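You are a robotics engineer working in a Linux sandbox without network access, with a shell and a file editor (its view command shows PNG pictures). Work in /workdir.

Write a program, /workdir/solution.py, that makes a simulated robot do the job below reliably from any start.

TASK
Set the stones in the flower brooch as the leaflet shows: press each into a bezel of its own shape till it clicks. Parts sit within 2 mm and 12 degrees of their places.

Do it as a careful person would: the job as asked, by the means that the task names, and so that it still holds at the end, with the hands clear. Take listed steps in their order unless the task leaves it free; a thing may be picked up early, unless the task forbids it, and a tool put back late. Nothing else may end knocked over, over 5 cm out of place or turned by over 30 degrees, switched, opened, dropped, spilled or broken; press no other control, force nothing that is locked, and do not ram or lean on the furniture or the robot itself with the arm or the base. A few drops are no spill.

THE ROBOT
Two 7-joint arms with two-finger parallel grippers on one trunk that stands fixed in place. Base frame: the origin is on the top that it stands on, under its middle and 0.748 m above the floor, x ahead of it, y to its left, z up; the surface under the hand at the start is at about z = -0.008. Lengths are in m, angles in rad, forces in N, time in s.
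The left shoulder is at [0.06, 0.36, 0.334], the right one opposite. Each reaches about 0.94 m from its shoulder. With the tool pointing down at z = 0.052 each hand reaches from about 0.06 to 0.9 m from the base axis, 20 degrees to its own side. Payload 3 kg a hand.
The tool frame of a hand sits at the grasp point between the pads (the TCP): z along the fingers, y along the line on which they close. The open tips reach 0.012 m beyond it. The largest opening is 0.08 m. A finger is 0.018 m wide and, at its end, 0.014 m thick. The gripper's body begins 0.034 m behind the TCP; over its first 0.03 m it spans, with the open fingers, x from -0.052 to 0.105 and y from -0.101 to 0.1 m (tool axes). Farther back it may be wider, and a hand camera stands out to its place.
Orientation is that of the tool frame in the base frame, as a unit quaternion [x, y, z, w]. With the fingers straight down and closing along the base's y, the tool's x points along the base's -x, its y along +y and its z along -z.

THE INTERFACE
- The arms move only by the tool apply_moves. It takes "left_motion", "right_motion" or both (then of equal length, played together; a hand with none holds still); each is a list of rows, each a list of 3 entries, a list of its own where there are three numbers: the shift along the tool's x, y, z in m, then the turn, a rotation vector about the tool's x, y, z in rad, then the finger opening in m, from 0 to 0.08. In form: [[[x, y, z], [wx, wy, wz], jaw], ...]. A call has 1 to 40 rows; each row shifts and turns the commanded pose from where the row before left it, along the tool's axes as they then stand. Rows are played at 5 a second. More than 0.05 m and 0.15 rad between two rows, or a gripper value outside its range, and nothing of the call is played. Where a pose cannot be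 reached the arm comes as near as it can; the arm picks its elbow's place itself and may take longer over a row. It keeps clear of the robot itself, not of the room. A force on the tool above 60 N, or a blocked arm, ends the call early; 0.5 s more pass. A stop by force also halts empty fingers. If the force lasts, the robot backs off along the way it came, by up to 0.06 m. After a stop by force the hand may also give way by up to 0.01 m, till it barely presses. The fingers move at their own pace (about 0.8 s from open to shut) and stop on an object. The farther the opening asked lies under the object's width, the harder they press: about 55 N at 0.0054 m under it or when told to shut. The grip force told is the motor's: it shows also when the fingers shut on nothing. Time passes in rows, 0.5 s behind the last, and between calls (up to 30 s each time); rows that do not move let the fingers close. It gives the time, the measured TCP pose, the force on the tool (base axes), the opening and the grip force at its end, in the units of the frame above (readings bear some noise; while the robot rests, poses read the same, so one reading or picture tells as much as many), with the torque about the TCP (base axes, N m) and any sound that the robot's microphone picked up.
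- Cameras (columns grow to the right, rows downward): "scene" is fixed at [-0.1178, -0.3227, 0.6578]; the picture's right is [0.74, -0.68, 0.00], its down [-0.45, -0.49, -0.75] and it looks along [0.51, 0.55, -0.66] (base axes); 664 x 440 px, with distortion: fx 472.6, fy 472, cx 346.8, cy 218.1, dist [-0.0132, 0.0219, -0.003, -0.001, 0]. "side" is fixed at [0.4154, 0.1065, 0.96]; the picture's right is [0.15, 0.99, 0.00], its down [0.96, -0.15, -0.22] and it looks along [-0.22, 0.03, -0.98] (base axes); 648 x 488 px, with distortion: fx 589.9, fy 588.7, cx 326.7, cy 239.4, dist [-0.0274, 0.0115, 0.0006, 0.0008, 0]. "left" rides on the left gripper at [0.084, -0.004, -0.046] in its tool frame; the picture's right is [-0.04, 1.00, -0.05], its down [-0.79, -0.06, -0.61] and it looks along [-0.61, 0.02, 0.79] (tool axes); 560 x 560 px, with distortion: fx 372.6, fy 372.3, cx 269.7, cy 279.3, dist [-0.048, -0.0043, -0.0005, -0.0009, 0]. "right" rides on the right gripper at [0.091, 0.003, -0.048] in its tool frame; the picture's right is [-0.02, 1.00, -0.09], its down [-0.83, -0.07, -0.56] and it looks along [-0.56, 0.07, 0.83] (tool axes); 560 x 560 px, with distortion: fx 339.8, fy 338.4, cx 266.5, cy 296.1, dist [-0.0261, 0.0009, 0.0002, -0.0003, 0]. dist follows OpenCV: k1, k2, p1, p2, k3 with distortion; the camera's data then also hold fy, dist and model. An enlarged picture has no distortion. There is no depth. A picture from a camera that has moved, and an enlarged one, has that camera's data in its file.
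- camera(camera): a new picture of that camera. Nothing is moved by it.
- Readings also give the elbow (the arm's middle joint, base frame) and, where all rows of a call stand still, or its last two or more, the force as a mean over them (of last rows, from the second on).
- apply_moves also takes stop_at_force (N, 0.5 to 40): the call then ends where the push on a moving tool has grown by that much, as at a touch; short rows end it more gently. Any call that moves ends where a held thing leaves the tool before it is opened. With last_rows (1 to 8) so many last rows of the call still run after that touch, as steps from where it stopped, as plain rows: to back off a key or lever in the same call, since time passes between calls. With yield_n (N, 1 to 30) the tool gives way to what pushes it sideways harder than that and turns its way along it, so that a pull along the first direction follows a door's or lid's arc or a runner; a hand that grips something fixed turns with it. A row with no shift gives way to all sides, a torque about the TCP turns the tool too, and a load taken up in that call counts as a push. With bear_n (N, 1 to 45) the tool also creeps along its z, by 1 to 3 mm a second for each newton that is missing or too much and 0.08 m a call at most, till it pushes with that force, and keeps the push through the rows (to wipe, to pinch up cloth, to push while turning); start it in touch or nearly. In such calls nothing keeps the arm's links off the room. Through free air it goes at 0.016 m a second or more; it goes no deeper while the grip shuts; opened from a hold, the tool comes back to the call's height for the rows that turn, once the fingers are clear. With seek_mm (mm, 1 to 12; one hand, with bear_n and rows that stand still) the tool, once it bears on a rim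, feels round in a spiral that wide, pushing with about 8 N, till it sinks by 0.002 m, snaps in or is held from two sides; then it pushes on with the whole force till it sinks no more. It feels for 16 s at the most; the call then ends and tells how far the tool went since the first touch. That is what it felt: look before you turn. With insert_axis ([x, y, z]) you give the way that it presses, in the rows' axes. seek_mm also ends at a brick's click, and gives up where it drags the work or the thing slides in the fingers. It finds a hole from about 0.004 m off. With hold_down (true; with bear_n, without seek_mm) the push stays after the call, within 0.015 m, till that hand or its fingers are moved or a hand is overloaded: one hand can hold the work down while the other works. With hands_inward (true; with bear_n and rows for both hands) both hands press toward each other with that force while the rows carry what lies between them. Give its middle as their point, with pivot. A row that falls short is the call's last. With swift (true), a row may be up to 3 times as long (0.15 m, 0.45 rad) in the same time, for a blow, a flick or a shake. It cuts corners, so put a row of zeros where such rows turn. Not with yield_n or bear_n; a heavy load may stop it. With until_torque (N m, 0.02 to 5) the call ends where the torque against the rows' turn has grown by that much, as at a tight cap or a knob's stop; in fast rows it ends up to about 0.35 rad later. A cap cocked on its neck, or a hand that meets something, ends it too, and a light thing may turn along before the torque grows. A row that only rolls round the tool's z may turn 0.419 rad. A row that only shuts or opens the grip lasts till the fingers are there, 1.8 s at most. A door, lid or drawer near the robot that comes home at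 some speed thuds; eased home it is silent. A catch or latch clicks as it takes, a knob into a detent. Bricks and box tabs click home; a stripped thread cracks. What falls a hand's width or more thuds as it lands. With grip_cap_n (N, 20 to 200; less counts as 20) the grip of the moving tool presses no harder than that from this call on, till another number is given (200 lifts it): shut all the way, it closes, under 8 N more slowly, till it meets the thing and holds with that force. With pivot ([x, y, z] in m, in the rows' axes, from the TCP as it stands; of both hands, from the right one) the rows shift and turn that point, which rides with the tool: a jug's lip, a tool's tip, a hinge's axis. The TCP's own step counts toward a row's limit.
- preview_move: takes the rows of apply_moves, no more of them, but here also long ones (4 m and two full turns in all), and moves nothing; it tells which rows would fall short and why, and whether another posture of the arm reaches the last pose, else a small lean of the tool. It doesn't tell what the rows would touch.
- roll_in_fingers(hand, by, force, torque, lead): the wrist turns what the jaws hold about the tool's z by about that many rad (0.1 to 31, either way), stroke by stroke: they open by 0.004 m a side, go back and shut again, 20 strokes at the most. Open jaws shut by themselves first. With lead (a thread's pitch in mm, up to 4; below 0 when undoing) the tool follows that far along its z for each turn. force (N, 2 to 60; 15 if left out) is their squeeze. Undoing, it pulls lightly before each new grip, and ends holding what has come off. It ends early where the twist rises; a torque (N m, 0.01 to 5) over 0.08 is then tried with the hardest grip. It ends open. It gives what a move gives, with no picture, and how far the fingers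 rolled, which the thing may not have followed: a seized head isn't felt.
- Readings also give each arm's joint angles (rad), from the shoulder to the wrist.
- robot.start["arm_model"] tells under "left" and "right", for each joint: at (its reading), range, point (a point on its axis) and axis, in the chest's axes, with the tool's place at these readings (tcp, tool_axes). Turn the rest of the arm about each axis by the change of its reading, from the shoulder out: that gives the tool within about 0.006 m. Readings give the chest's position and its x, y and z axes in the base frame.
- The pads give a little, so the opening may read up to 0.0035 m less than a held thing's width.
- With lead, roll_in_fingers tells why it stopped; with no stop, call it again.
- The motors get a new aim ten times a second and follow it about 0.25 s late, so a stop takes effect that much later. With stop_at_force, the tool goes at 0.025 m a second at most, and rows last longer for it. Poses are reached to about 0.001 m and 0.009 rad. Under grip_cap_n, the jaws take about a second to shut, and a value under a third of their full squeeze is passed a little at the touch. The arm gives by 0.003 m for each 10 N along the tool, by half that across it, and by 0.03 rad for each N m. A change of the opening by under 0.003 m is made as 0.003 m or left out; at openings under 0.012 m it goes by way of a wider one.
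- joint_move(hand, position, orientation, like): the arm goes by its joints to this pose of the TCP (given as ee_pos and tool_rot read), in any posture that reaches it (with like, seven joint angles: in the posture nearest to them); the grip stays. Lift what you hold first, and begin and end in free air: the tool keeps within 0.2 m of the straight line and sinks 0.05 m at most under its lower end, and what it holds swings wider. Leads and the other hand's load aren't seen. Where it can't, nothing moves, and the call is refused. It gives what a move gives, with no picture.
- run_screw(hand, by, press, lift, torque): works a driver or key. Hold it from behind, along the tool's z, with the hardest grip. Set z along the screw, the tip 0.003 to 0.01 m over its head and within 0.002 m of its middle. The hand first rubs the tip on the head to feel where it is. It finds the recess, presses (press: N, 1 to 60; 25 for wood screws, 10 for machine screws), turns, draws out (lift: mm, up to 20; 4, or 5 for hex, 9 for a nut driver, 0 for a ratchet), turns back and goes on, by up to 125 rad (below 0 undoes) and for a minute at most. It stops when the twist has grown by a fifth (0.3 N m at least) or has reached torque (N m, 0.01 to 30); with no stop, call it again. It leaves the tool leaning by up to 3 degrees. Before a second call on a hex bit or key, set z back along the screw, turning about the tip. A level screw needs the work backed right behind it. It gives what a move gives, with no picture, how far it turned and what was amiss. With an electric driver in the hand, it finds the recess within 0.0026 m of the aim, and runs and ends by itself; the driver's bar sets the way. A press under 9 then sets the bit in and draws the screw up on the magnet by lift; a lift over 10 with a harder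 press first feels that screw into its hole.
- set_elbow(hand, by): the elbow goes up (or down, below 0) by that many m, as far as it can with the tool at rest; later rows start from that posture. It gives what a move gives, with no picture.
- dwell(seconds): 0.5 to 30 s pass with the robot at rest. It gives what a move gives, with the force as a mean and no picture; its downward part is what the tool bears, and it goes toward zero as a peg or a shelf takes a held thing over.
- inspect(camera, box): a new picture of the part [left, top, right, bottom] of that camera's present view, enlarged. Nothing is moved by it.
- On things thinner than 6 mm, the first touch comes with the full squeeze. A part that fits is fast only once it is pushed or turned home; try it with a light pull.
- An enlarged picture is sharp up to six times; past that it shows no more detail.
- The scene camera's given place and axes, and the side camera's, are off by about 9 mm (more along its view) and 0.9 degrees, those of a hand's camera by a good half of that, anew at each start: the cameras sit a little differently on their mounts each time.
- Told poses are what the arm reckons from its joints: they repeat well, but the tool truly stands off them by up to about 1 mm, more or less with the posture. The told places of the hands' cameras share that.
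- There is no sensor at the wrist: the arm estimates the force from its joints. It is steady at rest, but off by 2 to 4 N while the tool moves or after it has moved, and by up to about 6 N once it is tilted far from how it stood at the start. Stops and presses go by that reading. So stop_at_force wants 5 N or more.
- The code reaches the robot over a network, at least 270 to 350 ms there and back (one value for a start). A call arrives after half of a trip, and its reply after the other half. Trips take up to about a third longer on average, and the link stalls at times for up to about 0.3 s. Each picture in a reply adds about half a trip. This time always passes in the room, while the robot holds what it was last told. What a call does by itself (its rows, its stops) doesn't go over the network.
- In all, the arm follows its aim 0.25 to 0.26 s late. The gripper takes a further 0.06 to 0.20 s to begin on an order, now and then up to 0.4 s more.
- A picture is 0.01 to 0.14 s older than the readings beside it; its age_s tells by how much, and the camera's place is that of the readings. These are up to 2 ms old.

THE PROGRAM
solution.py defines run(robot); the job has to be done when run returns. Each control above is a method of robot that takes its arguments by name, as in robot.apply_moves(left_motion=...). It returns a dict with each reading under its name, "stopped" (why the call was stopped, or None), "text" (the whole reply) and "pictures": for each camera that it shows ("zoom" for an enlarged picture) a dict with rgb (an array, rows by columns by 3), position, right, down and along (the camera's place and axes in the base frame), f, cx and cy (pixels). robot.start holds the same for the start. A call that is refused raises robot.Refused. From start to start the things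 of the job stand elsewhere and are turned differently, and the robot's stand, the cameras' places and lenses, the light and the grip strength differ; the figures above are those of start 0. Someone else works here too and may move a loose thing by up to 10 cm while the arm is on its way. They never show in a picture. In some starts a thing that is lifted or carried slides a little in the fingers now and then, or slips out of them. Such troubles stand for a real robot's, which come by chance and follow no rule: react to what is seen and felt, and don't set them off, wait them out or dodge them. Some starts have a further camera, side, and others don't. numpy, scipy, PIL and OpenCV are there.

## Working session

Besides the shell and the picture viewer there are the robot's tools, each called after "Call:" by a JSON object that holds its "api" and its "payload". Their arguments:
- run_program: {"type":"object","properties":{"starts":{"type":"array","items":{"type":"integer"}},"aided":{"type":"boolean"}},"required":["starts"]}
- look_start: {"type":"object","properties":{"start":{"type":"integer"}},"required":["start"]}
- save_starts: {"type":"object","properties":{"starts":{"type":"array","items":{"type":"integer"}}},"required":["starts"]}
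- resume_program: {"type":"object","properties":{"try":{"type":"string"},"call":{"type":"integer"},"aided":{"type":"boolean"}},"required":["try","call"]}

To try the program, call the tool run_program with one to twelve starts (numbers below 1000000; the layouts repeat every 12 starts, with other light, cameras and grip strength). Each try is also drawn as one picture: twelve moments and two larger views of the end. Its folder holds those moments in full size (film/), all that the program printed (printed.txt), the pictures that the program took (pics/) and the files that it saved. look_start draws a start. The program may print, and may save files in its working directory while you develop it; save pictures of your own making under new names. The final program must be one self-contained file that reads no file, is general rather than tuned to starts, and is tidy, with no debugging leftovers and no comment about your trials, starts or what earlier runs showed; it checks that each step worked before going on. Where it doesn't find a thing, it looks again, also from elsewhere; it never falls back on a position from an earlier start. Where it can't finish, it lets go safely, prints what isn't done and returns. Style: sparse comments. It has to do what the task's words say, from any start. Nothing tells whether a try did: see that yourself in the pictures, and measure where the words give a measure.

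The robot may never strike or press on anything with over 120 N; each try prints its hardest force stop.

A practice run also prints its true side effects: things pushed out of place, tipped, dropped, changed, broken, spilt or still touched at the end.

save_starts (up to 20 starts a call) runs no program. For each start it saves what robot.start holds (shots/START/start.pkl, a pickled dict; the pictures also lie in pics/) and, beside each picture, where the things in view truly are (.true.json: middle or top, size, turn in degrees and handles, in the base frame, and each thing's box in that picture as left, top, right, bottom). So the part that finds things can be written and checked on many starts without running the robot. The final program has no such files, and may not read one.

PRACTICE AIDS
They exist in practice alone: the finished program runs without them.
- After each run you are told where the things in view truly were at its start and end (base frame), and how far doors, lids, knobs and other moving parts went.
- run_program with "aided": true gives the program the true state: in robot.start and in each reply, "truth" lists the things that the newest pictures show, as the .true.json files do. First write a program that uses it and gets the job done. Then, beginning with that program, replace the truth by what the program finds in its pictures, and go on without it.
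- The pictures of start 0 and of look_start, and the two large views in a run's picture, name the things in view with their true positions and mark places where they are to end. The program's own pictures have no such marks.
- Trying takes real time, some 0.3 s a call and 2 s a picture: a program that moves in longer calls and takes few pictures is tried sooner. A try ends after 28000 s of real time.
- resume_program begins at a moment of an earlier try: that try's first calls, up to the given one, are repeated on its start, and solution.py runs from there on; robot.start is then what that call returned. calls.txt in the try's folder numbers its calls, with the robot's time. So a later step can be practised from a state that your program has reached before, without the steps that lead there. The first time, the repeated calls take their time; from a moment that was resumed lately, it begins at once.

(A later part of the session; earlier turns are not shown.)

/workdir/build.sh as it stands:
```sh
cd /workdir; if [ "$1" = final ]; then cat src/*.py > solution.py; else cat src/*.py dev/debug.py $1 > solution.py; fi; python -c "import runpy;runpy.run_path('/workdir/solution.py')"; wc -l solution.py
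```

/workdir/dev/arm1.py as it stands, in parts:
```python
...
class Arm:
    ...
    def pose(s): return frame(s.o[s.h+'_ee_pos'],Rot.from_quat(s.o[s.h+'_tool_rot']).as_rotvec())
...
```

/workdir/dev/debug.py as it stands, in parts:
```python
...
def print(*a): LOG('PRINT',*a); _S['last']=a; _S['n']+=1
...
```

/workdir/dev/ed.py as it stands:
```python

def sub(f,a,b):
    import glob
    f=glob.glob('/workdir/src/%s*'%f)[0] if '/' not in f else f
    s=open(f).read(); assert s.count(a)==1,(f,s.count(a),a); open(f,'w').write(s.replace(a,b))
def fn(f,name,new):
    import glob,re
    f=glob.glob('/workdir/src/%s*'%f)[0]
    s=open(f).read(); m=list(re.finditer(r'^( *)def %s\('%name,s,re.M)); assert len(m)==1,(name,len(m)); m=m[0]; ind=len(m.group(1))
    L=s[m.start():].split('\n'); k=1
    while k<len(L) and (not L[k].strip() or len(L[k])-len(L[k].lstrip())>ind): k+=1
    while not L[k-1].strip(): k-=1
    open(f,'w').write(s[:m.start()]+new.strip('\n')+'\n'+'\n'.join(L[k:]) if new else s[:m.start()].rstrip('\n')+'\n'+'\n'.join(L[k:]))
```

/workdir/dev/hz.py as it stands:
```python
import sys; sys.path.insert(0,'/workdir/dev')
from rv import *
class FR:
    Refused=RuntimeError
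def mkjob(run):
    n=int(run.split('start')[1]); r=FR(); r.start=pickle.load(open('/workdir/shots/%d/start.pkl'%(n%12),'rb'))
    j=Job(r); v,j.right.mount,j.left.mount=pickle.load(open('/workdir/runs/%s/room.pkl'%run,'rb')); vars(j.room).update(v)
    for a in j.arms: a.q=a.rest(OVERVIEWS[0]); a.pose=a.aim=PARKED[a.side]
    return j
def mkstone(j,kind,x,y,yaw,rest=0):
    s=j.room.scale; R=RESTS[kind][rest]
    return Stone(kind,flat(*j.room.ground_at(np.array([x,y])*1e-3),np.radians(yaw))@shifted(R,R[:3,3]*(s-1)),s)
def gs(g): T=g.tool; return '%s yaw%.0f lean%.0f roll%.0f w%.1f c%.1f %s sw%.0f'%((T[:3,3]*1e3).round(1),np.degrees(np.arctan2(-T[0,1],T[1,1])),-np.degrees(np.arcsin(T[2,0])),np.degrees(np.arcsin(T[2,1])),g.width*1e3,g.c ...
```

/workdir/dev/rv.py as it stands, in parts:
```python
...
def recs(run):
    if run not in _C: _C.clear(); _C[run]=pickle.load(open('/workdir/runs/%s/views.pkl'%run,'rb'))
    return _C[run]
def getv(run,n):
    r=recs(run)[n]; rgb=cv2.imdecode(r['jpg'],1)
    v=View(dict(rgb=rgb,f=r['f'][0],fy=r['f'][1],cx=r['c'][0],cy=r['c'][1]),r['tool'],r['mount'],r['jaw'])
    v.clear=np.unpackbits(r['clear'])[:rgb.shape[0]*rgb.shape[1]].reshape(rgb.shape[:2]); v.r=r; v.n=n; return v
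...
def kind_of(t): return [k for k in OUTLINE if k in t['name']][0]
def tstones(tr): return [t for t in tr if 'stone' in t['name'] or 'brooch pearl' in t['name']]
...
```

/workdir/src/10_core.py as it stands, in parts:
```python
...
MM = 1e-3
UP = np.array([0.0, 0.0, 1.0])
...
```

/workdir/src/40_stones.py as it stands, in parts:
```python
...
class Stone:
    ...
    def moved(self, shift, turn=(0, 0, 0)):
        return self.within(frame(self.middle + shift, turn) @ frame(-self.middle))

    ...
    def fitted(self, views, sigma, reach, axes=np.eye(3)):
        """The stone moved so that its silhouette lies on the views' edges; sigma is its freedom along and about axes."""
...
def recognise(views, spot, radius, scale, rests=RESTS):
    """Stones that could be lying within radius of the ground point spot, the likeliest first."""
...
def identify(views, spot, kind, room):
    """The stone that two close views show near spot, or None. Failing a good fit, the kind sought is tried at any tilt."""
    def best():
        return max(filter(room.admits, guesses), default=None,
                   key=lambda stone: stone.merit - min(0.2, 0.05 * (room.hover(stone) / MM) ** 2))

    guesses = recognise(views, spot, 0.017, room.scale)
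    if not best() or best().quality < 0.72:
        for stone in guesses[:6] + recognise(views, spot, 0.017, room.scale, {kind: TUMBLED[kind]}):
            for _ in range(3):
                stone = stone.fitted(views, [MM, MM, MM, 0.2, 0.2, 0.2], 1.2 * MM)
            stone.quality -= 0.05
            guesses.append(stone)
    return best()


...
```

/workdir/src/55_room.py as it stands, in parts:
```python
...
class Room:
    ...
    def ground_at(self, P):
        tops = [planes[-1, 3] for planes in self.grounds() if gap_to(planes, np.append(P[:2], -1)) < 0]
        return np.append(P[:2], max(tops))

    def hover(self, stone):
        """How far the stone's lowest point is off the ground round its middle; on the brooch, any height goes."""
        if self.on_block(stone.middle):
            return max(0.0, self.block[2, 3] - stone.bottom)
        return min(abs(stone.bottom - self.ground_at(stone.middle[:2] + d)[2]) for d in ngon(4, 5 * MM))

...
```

```bash
cd /workdir && cat > tmp/e.py <<'EOF'
exec(open('dev/ed.py').read())
sub('40','''    guesses = recognise(views, spot, 0.017, room.scale)
    if not best()''','''    guesses = recognise(views, spot, 0.017, room.scale)
    # Upside down, a stone has nearly the same outline, but at another height.
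    if abs(guesses[0].pose[2, 2]) > 0.99 and room.hover(guesses[0]) > MM:
        flipped = guesses[0].moved((0, 0, 0), np.pi * guesses[0].pose[:3, 0])
        flipped = flipped.moved((room.ground_at(flipped.middle)[2] - flipped.bottom) * UP)
        guesses.append(flipped.fitted(views, [MM, MM, MM, 0.015, 0.015, 0.1], 1.2 * MM))
    if not best()''')
EOF
python tmp/e.py
cat > tmp/t3.py <<'EOF'
exec(open('dev/hz.py').read())
import os
for run in sys.argv[1:]:
    j=mkjob(run); room=j.room; room.seated={}
    R=recs(run); ex=[n for n,r in enumerate(R) if r['by']=='examine']
    k=0
    while k+1<len(ex):
        a,b=ex[k],ex[k+1]
        if b!=a+1 or not np.allclose(R[a]['point'],R[b]['point']): k+=1; continue
        k+=2
        vs=[getv(run,a),getv(run,b)]; p=vs[0].r['point']; spot=room.ground_at(p); room.block=R[a]['block']
        c=sorted(tstones(R[b]['truth']),key=lambda t:np.linalg.norm(np.array(t['centre'])-p))
        if not c or np.linalg.norm(np.array(c[0]['centre'])-p)>.02: continue
        t=c[0]
        G=recognise(vs,spot,.017,room.scale); s=G[0]
        if abs(s.pose[2,2])<.99: continue
        f=s.moved((0,0,0),np.pi*s.pose[:3,0]); f=f.moved((room.ground_at(f.middle)[2]-f.bottom)*UP)
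        f=f.fitted(vs,[MM,MM,MM,.015,.015,.1],1.2*MM)
        key=lambda stone: stone.merit - min(0.2, 0.05 * (room.hover(stone) / MM) ** 2)
        print(run,a,kind_of(t),'true tilt',t['tilt'],'|',s.kind,'t%.0f q%.2f h%.1f'%(np.degrees(s.tilt),s.quality,room.hover(s)*1e3),'| flip q%.2f h%.1f'%(f.quality,room.hover(f)*1e3),'FLIP' if key(f)>key(s) else '', flush=True)
EOF
(python tmp/t3.py 029_start119 029_start77 029_start78 029_start82 027_start60 027_start61 > tmp/o1.txt 2>&1 &  python tmp/t3.py 027_start62 027_start63 027_start64 027_start67 027_start68 027_start69 > tmp/o2.txt 2>&1; wait); cat tmp/o1.txt tmp/o2.txt | awk '{print}' | sed 's/_start/:/; s/true tilt//' | head -90
```

```text
029:119 41 pearl  0 | pearl t0 q0.99 h0.1 | flip q0.23 h0.1 
029:119 46 petal  0 | petal t0 q0.90 h0.4 | flip q0.27 h0.3 
029:119 49 petal  0 | petal t0 q0.94 h0.0 | flip q0.31 h0.2 
029:119 54 petal  0 | petal t0 q0.98 h0.5 | flip q0.36 h0.5 
029:119 59 petal  0 | petal t0 q0.89 h0.4 | flip q0.39 h1.1 
029:119 64 petal  0 | petal t0 q0.94 h0.4 | flip q0.34 h0.7 
029:119 74 petal  180 | petal t0 q0.89 h2.4 | flip q0.90 h0.1 FLIP
029:119 106 petal  180 | petal t0 q0.83 h2.5 | flip q0.81 h0.0 FLIP
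029:119 109 petal  180 | petal t180 q0.86 h0.2 | flip q0.33 h0.8 
029:119 115 petal  0 | petal t0 q0.95 h0.1 | flip q0.27 h0.2 
029:119 143 leaf  0 | leaf t0 q0.99 h0.2 | flip q0.53 h1.1 
029:119 148 leaf  0 | leaf t0 q1.00 h0.0 | flip q0.33 h0.3 
029:119 153 bud  0 | bud t0 q1.00 h0.1 | flip q0.22 h0.5 
029:119 158 bud  0 | bud t0 q0.99 h0.0 | flip q0.37 h0.0 
029:77 43 pearl  0 | pearl t0 q0.96 h0.1 | flip q0.24 h0.5 
029:77 46 pearl  0 | pearl t0 q0.88 h0.3 | flip q0.21 h0.2 
029:77 51 petal  0 | petal t0 q0.86 h0.2 | flip q0.40 h0.8 
029:77 54 petal  0 | petal t0 q0.97 h0.4 | flip q0.30 h0.4 
029:77 59 petal  0 | petal t0 q0.89 h0.2 | flip q0.30 h0.9 
029:77 62 petal  0 | petal t0 q0.99 h0.4 | flip q0.33 h0.7 
029:77 67 petal  0 | petal t1 q0.92 h0.4 | flip q0.74 h1.5 
029:77 70 petal  0 | petal t0 q0.98 h0.3 | flip q0.41 h0.4 
029:77 101 petal  0 | petal t0 q0.87 h0.0 | flip q0.27 h0.1 
029:77 106 petal  0 | petal t0 q0.87 h0.0 | flip q0.34 h0.5 
029:77 109 petal  0 | petal t0 q0.97 h0.3 | flip q0.40 h0.5 
029:77 114 leaf  0 | leaf t0 q0.90 h0.1 | flip q0.28 h0.1 
029:77 117 leaf  0 | leaf t0 q0.95 h0.4 | flip q0.36 h0.5 
029:77 122 leaf  0 | leaf t0 q0.98 h0.3 | flip q0.37 h0.0 
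029:77 127 bud  0 | bud t0 q0.93 h0.1 | flip q0.57 h1.4 
029:77 130 bud  0 | bud t0 q0.99 h0.2 | flip q0.39 h0.7 
029:77 135 bud  0 | bud t0 q0.73 h0.3 | flip q0.32 h0.3 
029:78 45 pearl  0 | pearl t0 q0.80 h0.0 | flip q0.21 h0.2 
029:78 50 petal  0 | petal t0 q0.89 h0.4 | flip q0.25 h0.2 
029:78 55 petal  0 | petal t0 q0.86 h0.6 | flip q0.30 h0.1 
029:78 58 petal  0 | petal t0 q0.97 h0.3 | flip q0.35 h0.1 
029:78 63 petal  0 | petal t0 q0.88 h0.4 | flip q0.27 h0.3 
029:78 66 petal  0 | petal t0 q0.96 h0.5 | flip q0.34 h0.5 
029:78 71 petal  0 | petal t0 q0.94 h0.4 | flip q0.35 h0.4 
029:78 76 petal  0 | petal t0 q0.95 h0.4 | flip q0.25 h0.3 
029:78 81 leaf  0 | leaf t0 q1.00 h0.4 | flip q0.29 h0.0 
029:78 84 leaf  0 | leaf t0 q0.97 h0.3 | flip q0.33 h0.6 
029:78 89 leaf  0 | leaf t0 q0.92 h0.0 | flip q0.25 h0.0 
029:78 94 bud  0 | bud t0 q0.78 h0.0 | flip q0.31 h0.5 
029:78 99 bud  0 | bud t0 q0.92 h0.1 | flip q0.59 h1.2 
029:82 44 pearl  0 | pearl t0 q0.97 h0.2 | flip q0.20 h0.4 
029:82 49 petal  0 | petal t0 q0.91 h0.4 | flip q0.32 h0.0 
029:82 54 petal  0 | petal t0 q1.00 h0.4 | flip q0.46 h1.3 
029:82 89 petal  0 | petal t0 q0.80 h0.4 | flip q0.61 h1.3 
029:82 94 petal  0 | petal t0 q0.78 h0.5 | flip q0.35 h0.0 
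029:82 99 petal  0 | petal t180 q0.87 h2.8 | flip q0.89 h0.4 FLIP
029:82 102 petal  0 | petal t0 q0.96 h0.3 | flip q0.37 h0.9 
029:82 107 leaf  0 | leaf t0 q0.89 h0.6 | flip q0.27 h0.0 
029:82 112 leaf  0 | leaf t0 q0.75 h1.2 | flip q0.25 h0.6 
029:82 115 leaf  0 | leaf t0 q0.99 h0.3 | flip q0.31 h0.4 
029:82 120 bud  0 | bud t0 q0.78 h1.0 | flip q0.27 h0.1 
029:82 125 bud  0 | bud t0 q0.92 h0.1 | flip q0.38 h0.1 
029:82 128 bud  0 | bud t0 q1.00 h0.3 | flip q0.67 h1.1 
027:60 41 pearl  0 | pearl t0 q0.95 h0.3 | flip q0.23 h0.4 
027:60 46 petal  0 | petal t0 q0.89 h0.2 | flip q0.28 h0.1 
027:60 49 petal  0 | petal t0 q0.96 h0.1 | flip q0.32 h0.1 
027:60 54 petal  0 | petal t0 q0.96 h0.3 | flip q0.50 h1.0 
027:60 85 petal  0 | petal t0 q0.94 h0.0 | flip q0.31 h0.7 
027:60 90 petal  0 | petal t0 q0.96 h0.1 | flip q0.27 h0.1 
027:60 93 petal  0 | petal t0 q0.98 h0.1 | flip q0.29 h0.2 
027:60 98 petal  0 | petal t0 q0.79 h0.1 | flip q0.50 h0.7 
027:60 101 petal  0 | petal t0 q0.97 h0.0 | flip q0.29 h0.1 
027:60 106 petal  0 | petal t0 q0.84 h0.1 | flip q0.46 h1.1 
027:60 111 leaf  0 | leaf t0 q0.99 h0.0 | flip q0.34 h0.1 
027:60 116 leaf  0 | leaf t0 q1.00 h0.0 | flip q0.33 h0.2 
027:60 119 leaf  0 | leaf t0 q1.00 h0.1 | flip q0.36 h0.3 
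027:60 124 bud  0 | bud t0 q1.00 h0.2 | flip q0.25 h0.5 
027:60 129 bud  0 | bud t0 q0.79 h0.1 | flip q0.45 h1.0 
027:60 132 bud  0 | bud t0 q1.00 h0.0 | flip q0.36 h0.0 
027:61 40 pearl  0 | pearl t0 q1.00 h0.1 | flip q0.17 h0.6 
027:61 45 petal  0 | petal t1 q0.86 h0.1 | flip q0.42 h1.4 
027:61 50 petal  0 | petal t0 q0.98 h0.1 | flip q0.34 h0.1 
027:61 55 petal  0 | petal t0 q0.96 h0.4 | flip q0.34 h0.9 
027:61 60 petal  0 | petal t0 q0.88 h0.1 | flip q0.30 h0.9 
027:61 63 petal  0 | petal t0 q0.96 h0.1 | flip q0.30 h0.3 
027:61 68 petal  0 | petal t1 q0.77 h0.9 | flip q0.48 h1.4 
027:61 71 petal  0 | petal t0 q0.98 h0.3 | flip q0.32 h0.6 
027:61 76 leaf  0 | leaf t0 q0.76 h0.7 | flip q0.44 h0.6 
027:61 79 leaf  0 | leaf t1 q0.95 h0.3 | flip q0.39 h0.4 
027:61 84 leaf  0 | leaf t0 q0.90 h0.2 | flip q0.26 h1.3 
027:61 87 leaf  0 | leaf t0 q0.97 h0.2 | flip q0.38 h0.8 
027:61 92 bud  0 | bud t0 q0.81 h0.1 | flip q0.33 h0.0 
027:61 97 bud  0 | bud t0 q0.87 h0.4 | flip q0.31 h0.3 
027:62 44 pearl  0 | pearl t0 q0.96 h0.5 | flip q0.20 h0.3 
027:62 49 petal  0 | petal t0 q0.96 h0.4 | flip q0.29 h0.9 
027:62 54 petal  0 | petal t0 q0.97 h0.2 | flip q0.34 h0.3 
```

```bash
cd /workdir; cat tmp/o1.txt tmp/o2.txt | wc -l; cat tmp/o1.txt tmp/o2.txt | grep -E "FLIP|tilt 1[0-9][0-9]|t180"; grep -n "flipped" src/40_stones.py; sh build.sh; wc -l solution.py
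```

```text
164
029_start119 74 petal true tilt 180 | petal t0 q0.89 h2.4 | flip q0.90 h0.1 FLIP
029_start119 106 petal true tilt 180 | petal t0 q0.83 h2.5 | flip q0.81 h0.0 FLIP
029_start119 109 petal true tilt 180 | petal t180 q0.86 h0.2 | flip q0.33 h0.8 
029_start82 99 petal true tilt 0 | petal t180 q0.87 h2.8 | flip q0.89 h0.4 FLIP
027_start62 69 petal true tilt 0 | petal t180 q0.80 h2.7 | flip q0.84 h0.3 FLIP
111:        flipped = guesses[0].moved((0, 0, 0), np.pi * guesses[0].pose[:3, 0])
112:        flipped = flipped.moved((room.ground_at(flipped.middle)[2] - flipped.bottom) * UP)
113:        guesses.append(flipped.fitted(views, [MM, MM, MM, 0.015, 0.015, 0.1], 1.2 * MM))
1816 solution.py
1816 solution.py
```

Call:
{"api": "run_program", "payload": {"starts": [107,131,143,155], "aided": true}}

```text
start 107: the program ran to its end; ended at 726 s after 455 calls; force stops 0; side effects: none; picture: runs/030_start107/film.png
truly, at the start (base frame, m): blue petal stone middle [0.303, -0.044, 0.015], turned -75.0 degrees; blue petal stone middle [0.07, 0.053, 0.002], turned -15.0 degrees; blue petal stone middle [0.367, -0.06, 0.015], turned 85.0 degrees; blue petal stone middle [0.284, 0.241, 0.015], turned 29.0 degrees; blue petal stone middle [0.118, 0.193, 0.002], turned -68.0 degrees; green leaf stone middle [0.229, -0.11, 0.015], turned 178.0 degrees; green leaf stone middle [0.338, 0.11, 0.015], turned 50.0 degrees; pink bud stone middle [0.345, 0.083, 0.015], turned 87.0 degrees; pink bud stone middle [0.218, 0.222, 0.015], turned -105.0 degrees; brooch pearl middle [0.302, 0.319, 0.003], turned 141.0 degrees; leaflet middle [0.525, 0.229, 0.129], turned -87.0 degrees; pink tiara crystal middle [0.405, -0.166, 0.012], turned -32.0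 degrees; green tiara crystal middle [0.42, -0.211, 0.012], turned -52.0 degrees; round tiara pearl middle [0.378, -0.226, 0.013], turned -72.0 degrees; round tiara pearl middle [0.323, -0.196, 0.013], turned -72.0 degrees; leaflet middle [0.682, -0.258, 0.129], turned -77.0 degrees
truly, at the end (base frame, m): blue petal stone middle [0.232, 0.13, 0.032], turned -76.0 degrees; blue petal stone middle [0.227, 0.079, 0.032], turned 66.0 degrees; blue petal stone middle [0.259, 0.086, 0.032], turned 139.0 degrees; blue petal stone middle [0.211, 0.106, 0.032], turned -4.0 degrees; blue petal stone middle [0.261, 0.118, 0.032], turned -149.0 degrees; green leaf stone middle [0.233, 0.042, 0.032], turned 53.0 degrees; green leaf stone middle [0.27, 0.05, 0.032], turned 152.0 degrees; pink bud stone middle [0.271, 0.023, 0.032], turned 133.0 degrees; pink bud stone middle [0.244, 0.016, 0.032], turned -18.0 degrees; brooch pearl middle [0.238, 0.104, 0.034], turned 124.0 degrees; leaflet middle [0.682, -0.258, 0.129], turned -77.0 degrees; purple cloth middle [0.292, 0.721, 0.019], its own corners [[0.28, 0.73, -0.003], [0.276, 0.62, 0.008], [0.261, 0.67, 0.052], [0.337, 0.849, -0.003]], 26% lying open; green tiara crystal middle [0.42, -0.211, 0.012], turned -52.0 degrees; round tiara pearl middle [0.378, -0.226, 0.013], turned -72.0 degrees; pink tiara crystal middle [0.405, -0.166, 0.012], turned -32.0 degrees; green tiara crystal middle [0.332, -0.24, 0.012], turned -32.0 degrees
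('all stones are set',) prints 3 views 120 cpu 86

start 131: the program ran to its end; ended at 1726 s after 480 calls; force stops 0; side effects: none; picture: runs/030_start131/film.png
truly, at the start (base frame, m): blue petal stone middle [0.303, -0.044, 0.015], turned -75.0 degrees; blue petal stone middle [0.07, 0.053, 0.002], turned -15.0 degrees; blue petal stone middle [0.367, -0.06, 0.015], turned 85.0 degrees; blue petal stone middle [0.283, 0.241, 0.015], turned 29.0 degrees; blue petal stone middle [0.119, 0.201, 0.002], turned -63.0 degrees; green leaf stone middle [0.229, -0.11, 0.015], turned 178.0 degrees; green leaf stone middle [0.338, 0.11, 0.015], turned 50.0 degrees; pink bud stone middle [0.345, 0.083, 0.015], turned 87.0 degrees; pink bud stone middle [0.218, 0.223, 0.015], turned -105.0 degrees; brooch pearl middle [0.299, 0.351, 0.004], turned -164.0 degrees; leaflet middle [0.525, 0.229, 0.129], turned -87.0 degrees; leaflet middle [0.682, -0.258, 0.129], turned -77.0 degrees; pink tiara crystal middle [0.405, -0.165, 0.012], turned -32.0 degrees; round tiara pearl middle [0.323, -0.196, 0.013], turned -72.0 degrees
truly, at the end (base frame, m): blue petal stone middle [0.232, 0.13, 0.032], turned -78.0 degrees; blue petal stone middle [0.262, 0.118, 0.032], turned -149.0 degrees; blue petal stone middle [0.259, 0.086, 0.032], turned 139.0 degrees; blue petal stone middle [0.211, 0.106, 0.032], turned -5.0 degrees; blue petal stone middle [0.114, 0.229, 0.002], turned -56.0 degrees; green leaf stone middle [0.229, -0.11, 0.015], turned 178.0 degrees; green leaf stone middle [0.338, 0.11, 0.015], turned 50.0 degrees; pink bud stone middle [0.345, 0.083, 0.015], turned 87.0 degrees; pink bud stone middle [0.218, 0.223, 0.015], turned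 -105.0 degrees; brooch pearl middle [0.238, 0.104, 0.034], turned 124.0 degrees; leaflet middle [0.682, -0.258, 0.129], turned -77.0 degrees; purple cloth middle [0.291, 0.721, 0.019], its own corners [[0.28, 0.73, -0.003], [0.276, 0.621, 0.008], [0.261, 0.67, 0.052], [0.337, 0.849, -0.003]], 26% lying open; green tiara crystal middle [0.42, -0.211, 0.012], turned -52.0 degrees; pink tiara crystal middle [0.405, -0.165, 0.012], turned -32.0 degrees; round tiara pearl middle [0.323, -0.196, 0.013], turned -72.0 degrees; tiara band middle [0.374, -0.352, 0.028], turned -72.0 degrees
('not set: petal, leaf, leaf, bud, bud',) prints 39 views 189 cpu 1099

start 143: the program ran to its end; ended at 752 s after 475 calls; force stops 0; side effects: none; picture: runs/030_start143/film.png
truly, at the start (base frame, m): blue petal stone middle [0.303, -0.044, 0.015], turned -75.0 degrees; blue petal stone middle [0.07, 0.053, 0.002], turned -15.0 degrees; blue petal stone middle [0.367, -0.06, 0.015], turned 85.0 degrees; blue petal stone middle [0.284, 0.241, 0.015], turned 29.0 degrees; blue petal stone middle [0.112, 0.186, 0.002], turned -39.0 degrees; green leaf stone middle [0.229, -0.11, 0.015], turned 178.0 degrees; green leaf stone middle [0.338, 0.11, 0.015], turned 50.0 degrees; pink bud stone middle [0.345, 0.083, 0.015], turned 87.0 degrees; pink bud stone middle [0.218, 0.222, 0.015], turned -105.0 degrees; brooch pearl middle [0.302, 0.333, 0.003], turned 140.0 degrees; leaflet middle [0.525, 0.229, 0.129], turned -87.0 degrees; leaflet middle [0.682, -0.258, 0.129], turned -77.0 degrees; pink tiara crystal middle [0.405, -0.166, 0.012], turned -32.0 degrees; green tiara crystal middle [0.42, -0.211, 0.012], turned -52.0 degrees; round tiara pearl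 middle [0.378, -0.226, 0.013], turned -72.0 degrees; round tiara pearl middle [0.323, -0.196, 0.013], turned -72.0 degrees
truly, at the end (base frame, m): blue petal stone middle [0.232, 0.131, 0.032], turned -77.0 degrees; blue petal stone middle [0.227, 0.079, 0.032], turned 67.0 degrees; blue petal stone middle [0.258, 0.086, 0.032], turned 138.0 degrees; blue petal stone middle [0.21, 0.107, 0.032], turned -5.0 degrees; blue petal stone middle [0.261, 0.118, 0.032], turned -150.0 degrees; green leaf stone middle [0.269, 0.05, 0.032], turned 152.0 degrees; green leaf stone middle [0.232, 0.042, 0.032], turned 53.0 degrees; pink bud stone middle [0.27, 0.023, 0.032], turned 132.0 degrees; pink bud stone middle [0.243, 0.017, 0.032], turned -47.0 degrees; brooch pearl middle [0.238, 0.104, 0.034], turned 121.0 degrees; leaflet middle [0.682, -0.258, 0.129], turned -77.0 degrees; purple cloth middle [0.292, 0.721, 0.019], its own corners [[0.28, 0.73, -0.003], [0.276, 0.62, 0.008], [0.261, 0.67, 0.052], [0.337, 0.849, -0.003]], 26% lying open; green tiara crystal middle [0.42, -0.211, 0.012], turned -52.0 degrees; round tiara pearl middle [0.378, -0.226, 0.013], turned -72.0 degrees; pink tiara crystal middle [0.405, -0.166, 0.012], turned -32.0 degrees; green tiara crystal middle [0.332, -0.24, 0.012], turned -32.0 degrees
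('all stones are set',) prints 3 views 136 cpu 105

start 155: the program ran to its end; ended at 719 s after 464 calls; force stops 0; side effects: none; picture: runs/030_start155/film.png
truly, at the start (base frame, m): blue petal stone middle [0.303, -0.044, 0.015], turned -75.0 degrees; blue petal stone middle [0.07, 0.053, 0.002], turned -15.0 degrees; blue petal stone middle [0.367, -0.06, 0.015], turned 85.0 degrees; blue petal stone middle [0.283, 0.241, 0.015], turned 29.0 degrees; blue petal stone middle [0.114, 0.195, 0.002], turned -71.0 degrees; green leaf stone middle [0.229, -0.11, 0.015], turned 178.0 degrees; green leaf stone middle [0.338, 0.11, 0.015], turned 50.0 degrees; pink bud stone middle [0.345, 0.083, 0.015], turned 87.0 degrees; pink bud stone middle [0.218, 0.223, 0.015], turned -105.0 degrees; brooch pearl middle [0.295, 0.346, 0.004], turned -151.0 degrees; leaflet middle [0.682, -0.258, 0.129], turned -77.0 degrees; leaflet middle [0.525, 0.229, 0.129], turned -87.0 degrees; green tiara crystal middle [0.42, -0.211, 0.012], turned -52.0 degrees; pink tiara crystal middle [0.405, -0.165, 0.012], turned -32.0 degrees; round tiara pearl middle [0.378, -0.226, 0.013], turned -72.0 degrees; purple cloth middle [0.291, 0.721, 0.019], its own corners [[0.28, 0.73, -0.003], [0.276, 0.621, 0.008], [0.261, 0.67, 0.052], [0.337, 0.849, -0.003]], 26% lying open
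truly, at the end (base frame, m): blue petal stone middle [0.232, 0.131, 0.032], turned -78.0 degrees; blue petal stone middle [0.227, 0.079, 0.032], turned 66.0 degrees; blue petal stone middle [0.258, 0.086, 0.032], turned 138.0 degrees; blue petal stone middle [0.21, 0.107, 0.032], turned -5.0 degrees; blue petal stone middle [0.261, 0.118, 0.032], turned -149.0 degrees; green leaf stone middle [0.269, 0.05, 0.032], turned 152.0 degrees; green leaf stone middle [0.232, 0.042, 0.032], turned 53.0 degrees; pink bud stone middle [0.27, 0.023, 0.032], turned 102.0 degrees; pink bud stone middle [0.243, 0.017, 0.032], turned -47.0 degrees; brooch pearl middle [0.237, 0.104, 0.034], turned 116.0 degrees; leaflet middle [0.682, -0.258, 0.129], turned -77.0 degrees; purple cloth middle [0.291, 0.721, 0.019], its own corners [[0.28, 0.73, -0.003], [0.276, 0.621, 0.008], [0.261, 0.67, 0.052], [0.337, 0.849, -0.003]], 26% lying open; green tiara crystal middle [0.42, -0.211, 0.012], turned -52.0 degrees; round tiara pearl middle [0.378, -0.226, 0.013], turned -72.0 degrees; pink tiara crystal middle [0.405, -0.165, 0.012], turned -32.0 degrees; green tiara crystal middle [0.332, -0.24, 0.012], turned -32.0 degrees
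('all stones are set',) prints 2 views 155 cpu 123
```

```bash
cd /workdir && grep -n -E "SHOVED|PRINT|GRASP|EXAMINED|!|REFUSED" runs/030_start131/log.txt | cut -c1-200 | sed -n 12,60p; cat src/65_grasp.py
```

```text
65:  234 EXAMINED petal [282.2 240.1  14.4] yaw29 tilt0 q0.97
66:  234 GRASP ('right', '[278.9 238.3  25.2] yaw29 lean-0 roll-0', 'w15.4', True, 'c0.0 sw0') cpu0.1
71:  261 PUSH True [0 0 0][0.2 0.  5.1] [0 0 1][-0.   0.1  2.4]! [-1 -2 12][-0.1  0.2  2. ] [-2 -1 17][-0.4 -0.2  0.9] snap [0 0 2][-0.4 -0.2  1. ]
73:  274 EXAMINED petal [68.1 53.9  1.2] yaw-16 tilt1 q0.88
74:  274 GRASP ('right', '[71.8 57.7 11.7] yaw59 lean-46 roll0', 'w23.3', False, 'c1.6 sw0') cpu1.1
80:  311 EXAMINED petal [272.7 -61.2  14.4] yaw-55 tilt0 q0.97
81:  311 GRASP ('right', '[270.6 -58.2  25.2] yaw125 lean-0 roll0', 'w15.4', True, 'c0.0 sw0') cpu0.2
86:  344 PUSH True [-1  0  1][-0.5 -0.3  5. ] [-1  0  0][0.5 0.7 4.9] [-2 -1  1][0.7 0.9 1.5]! [-2 -2 11][0.7 0.7 1.2] [-2  0 14][0.6 0.4 0.1] snap [-2  0  0][ 0.6 -0.5  0.1]
88:  356 EXAMINED petal [117.9 202.    1.4] yaw-63 tilt0 q0.92
89:  356 GRASP None cpu12.6
90:  384 SHOVED petal [117.9 202.    1.4] yaw-63 tilt0 q0.92 [105.1 206.6  69.9] yaw103 lean15 roll0 [369.7 730.1 429.7] yaw50 lean-0 roll0
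92:  392 EXAMINED petal [113.6 230.3   1. ] yaw-56 tilt0 q0.58
93:  392 GRASP None cpu11.5
94:  392 PRINT petal: the stone can't be taken where it lies
96:  434 EXAMINED petal [113.3 230.    1.4] yaw-56 tilt0 q0.86
97:  434 GRASP None cpu11.6
98:  434 PRINT petal: the stone can't be taken where it lies
101:  473 EXAMINED petal [113.3 230.    1.4] yaw-56 tilt0 q0.94
102:  473 GRASP None cpu11.1
103:  473 PRINT petal: the stone can't be taken where it lies
107:  498 EXAMINED petal [113.4 230.    1.4] yaw-56 tilt0 q0.91
108:  498 GRASP None cpu11.0
109:  498 PRINT petal: the stone can't be taken where it lies
112:  521 EXAMINED petal [113.6 230.    1.4] yaw-56 tilt0 q0.86
113:  521 GRASP None cpu11.8
114:  521 PRINT petal: the stone can't be taken where it lies
117:  545 EXAMINED petal [113.4 230.4   0.9] yaw-56 tilt0 q0.58
118:  545 GRASP None cpu11.8
119:  545 PRINT petal: the stone can't be taken where it lies
121:  584 EXAMINED petal [113.5 230.4   0.9] yaw-55 tilt0 q0.58
122:  584 GRASP None cpu12.2
123:  584 PRINT petal: the stone can't be taken where it lies
125:  620 EXAMINED petal [113.7 230.6   0.8] yaw-55 tilt0 q0.65
126:  620 GRASP None cpu11.9
127:  620 PRINT petal: the stone can't be taken where it lies
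129:  655 EXAMINED petal [113.5 230.6   0.8] yaw-55 tilt0 q0.67
130:  655 GRASP None cpu11.8
131:  655 PRINT petal: the stone can't be taken where it lies
133:  690 EXAMINED petal [113.7 230.2   0.8] yaw-56 tilt1 q0.71
134:  690 GRASP None cpu11.6
135:  690 PRINT petal: the stone can't be taken where it lies
137:  726 EXAMINED petal [113.4 230.4   0.8] yaw-56 tilt0 q0.62
138:  726 GRASP None cpu11.6
139:  726 PRINT petal: the stone can't be taken where it lies
141:  761 EXAMINED petal [113.7 229.7   1.5] yaw-56 tilt1 q0.66
142:  761 GRASP None cpu11.8
143:  761 PRINT petal: the stone can't be taken where it lies
146:  799 EXAMINED petal [113.4 229.9   1.5] yaw-56 tilt0 q0.87
147:  799 GRASP None cpu11.6


# ---------------------------------------------------------------- ways to hold a stone

PLAY = 6 * MM
# Ever rougher grasps for a stone in a tight place: how far out on the pads it may sit, lift and sweeps (mm).
LAST_RESORTS = [(7, 0, [0]), (7, 2, [0]), (7, 0, [12, -12, 24, -24]), (14, 0, [10, -10, 24, -24]), (14, 3, [0, 10, -10])]


class Grasp(namedtuple("Grasp", "cost tool width square low sweep", defaults=[0.0])):
    @property
    def jaws(self):
        """The openings that the fingers pass, the widest first."""
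        return np.linspace(min(0.08, self.width + PLAY + 2 * abs(self.sweep)), self.width, 3 if self.sweep else 2)

    def aside(self, sweep, lift):
        """The same grasp, higher and off centre: one finger sweeps the stone to the middle as it closes."""
        return self._replace(tool=shifted(self.tool @ frame((0, sweep, 0)), lift * UP), square=False, sweep=sweep)


def contacts(P, d):
    """Where jaws that close along d meet the points P: the two spots, width, skew, and whether they meet two faces."""
    span = P @ d
    a, b = P[span > span.max() - 0.3 * MM], P[span < span.min() + 0.3 * MM]
    skew = np.arccos(min(1, unit(a.mean(0) - b.mean(0)) @ d))
    return (a.mean(0), b.mean(0)), np.ptp(span), skew, min(len(a), len(b)) > 1 and skew < 0.1


def pinches(stone, block):
    """Ways to close the fingers on a stone: cost, direction, the two spots that they touch and the width."""
    R = stone.pose[:3, :3]
    girdle = carry(stone.pose, at_height(OUTLINE[stone.kind] * stone.scale, (4.0 + 1.55 * np.cos(stone.tilt)) * MM))
    first = np.arctan2(R[2, 0], -R[2, 1]) if np.sin(stone.tilt) > 0.2 else 0.0
    half_turn = at_height(ngon(24, 1), 0)[:12]
    for d in carry(flat(0, 0, 0, first), half_turn) @ R.T:
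        spots, width, skew, faces = contacts(girdle, d)
        yield 0.0 if faces else 0.3 + 5 * skew + 2 * (skew > 0.3), d, spots, width
    depth = SOLID[stone.kind][:, 2].max() * stone.scale
    yield 0.5, R[:, 2], carry(stone.pose, [0 * UP, depth * UP]), depth
    for d in half_turn @ block[:3, :3].T:
        spots, width, skew, _ = contacts(stone.corners, d)
        yield 3 + 5 * skew, d, spots, width


def grasps(stone, block, spread=7 * MM):
    """Tool poses that hold the stone; a square one leaves its foot free and level, ready for the bezel."""
    for (cost, across, (a, b), width), side, roll in product(pinches(stone, block), (1, -1), (0, 0.17, -0.17)):
        y = unit(side * across + roll * UP)
        if abs(y[2]) > 0.25:
            continue
        x = unit(np.cross(UP, y))
        plumb = frame((a + b) / 2)
        plumb[:3, :3] = np.column_stack([x, y, np.cross(x, y)])
        stagger, _, drop = np.abs((a - b) / 2 @ plumb[:3, :3])
        tips = box_points((-0.0088, -width / 2 - 0.017, TIP), (0.0088, width / 2 + 0.017, TIP))
        for lean, offset in product(np.radians([0, 10, -10, 20, -20, 26, 30, 33, -30, -40, -46, -50, -53]),
                                    np.array([0, 3, -3, 6.5, -6.5]) * MM):
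            along = 6.5 * MM * np.sin(lean) + offset
            if abs(along) > 7 * MM or abs(offset) + stagger > spread or (roll and (offset or abs(lean) > 0.4)):
                continue
            depth = 0.6 * stagger * abs(np.sin(lean)) + drop * np.cos(lean) - 10.3 * MM
            T = plumb @ frame(w=(0, -lean, 0)) @ frame((-along, 0, depth))
            lift = max(0.0, stone.bottom + 0.7 * MM - carry(T, tips)[:, 2].min())
            if lift * np.cos(lean) + abs(roll) * width / 2 < 2 * MM:
                square = cost == lean == roll == 0 and abs(offset) < 4 * MM and stone.tilt < 0.1
                loose_bite = (100 + 600 * (drop > MM)) * lift
                yield Grasp(cost + 0.6 * abs(lean) + 8 * abs(roll) + 3 * abs(y[2]) + 200 * abs(offset) + loose_bite,
                            shifted(T, lift * UP), width, square, min(a[2], b[2]) < stone.bottom + 3 * MM)


def shoves(stone, stroke):
    """Tool poses whose shut fingertips stand just behind the stone, ready to push it along stroke, with their cost."""
    ahead = flat(*stone.middle[:2], stone.bottom, np.arctan2(stroke[1], stroke[0]))
    behind = carry(inv(ahead), stone.corners)[:, 0].min() - 3 * MM
    for turn, lean, aside in product(np.radians([0, 90, 180, 270]), np.radians([0, 15, -15, 28, -30, -45]), (0, 0.4, -0.4, 0.85, -0.85)):
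        T = flat(0, 0, 0, turn) @ DOWN @ frame(w=(0, -lean, 0))
        tips = carry(T, np.vstack(both_fingers(FINGERTIP, 0)))
        if T[0, 2] < 0.3:
            place = behind - tips[:, 0].max(), aside * np.ptp(tips[:, 1]) / 2 - 7 * MM * T[1, 2], 1.5 * MM - tips[:, 2].min()
            yield 2 * abs(lean) + 4 * aside ** 2, ahead @ shifted(T, place)


LEANS = np.array([DOWN @ frame(w=(0, -lean, 0)) for lean in np.radians(np.arange(-56, 39, 2))])


def landings(arm, held):
    """Ways to let go of a held stone over the origin, with their cost: upright is best, then on its side."""
    up = LEANS[:, 2, :3]
    bottom, tips, hand = ((up @ P.T).min(1) for P in (held.corners, FINGERTIP, arm.hand))
    lift = np.max([0.3 * MM - bottom, 0.8 * MM - tips, 2.5 * MM - hand], 0)
    tilt = np.degrees(np.arccos(np.clip(up @ held.pose[:3, 2], -1, 1)))
    on_end = up @ held.middle - bottom > 8.5 * MM * held.scale
    cost = np.min([tilt / 40 + (tilt / 35) ** 4, 6 + ((tilt - 88) / 8) ** 2 + 10 * on_end, 12 + (180 - tilt) / 20], 0)
    cost += ((lift + bottom) / (3.5 * MM)) ** 2
    return [(cost[i], shifted(LEANS[i], np.append(-carry(LEANS[i], held.middle)[:2], lift[i]))) for i in np.argsort(cost)[:4]]


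def seatings(room, arm, held, width):
    """Ways to bring a squarely held stone into an empty bezel: cost, bezel and the turn within it."""
    ways, solids, count = [], room.low(), SYMMETRY[held.kind]
    for i, k in product(room.empty(held.kind), range(0, count, 2 if count > 12 else 1)):
        turn = flat(0, 0, 0, k * 2 * np.pi / count)
        T = room.seat(i) @ turn @ inv(held.pose)
        if arm.fits(T, (width - 2 * MM, width + 4 * MM), solids):
            ways.append((arm.reach(T)[0], i, turn))
    return [way for way in ways if way[0] < np.inf]
```

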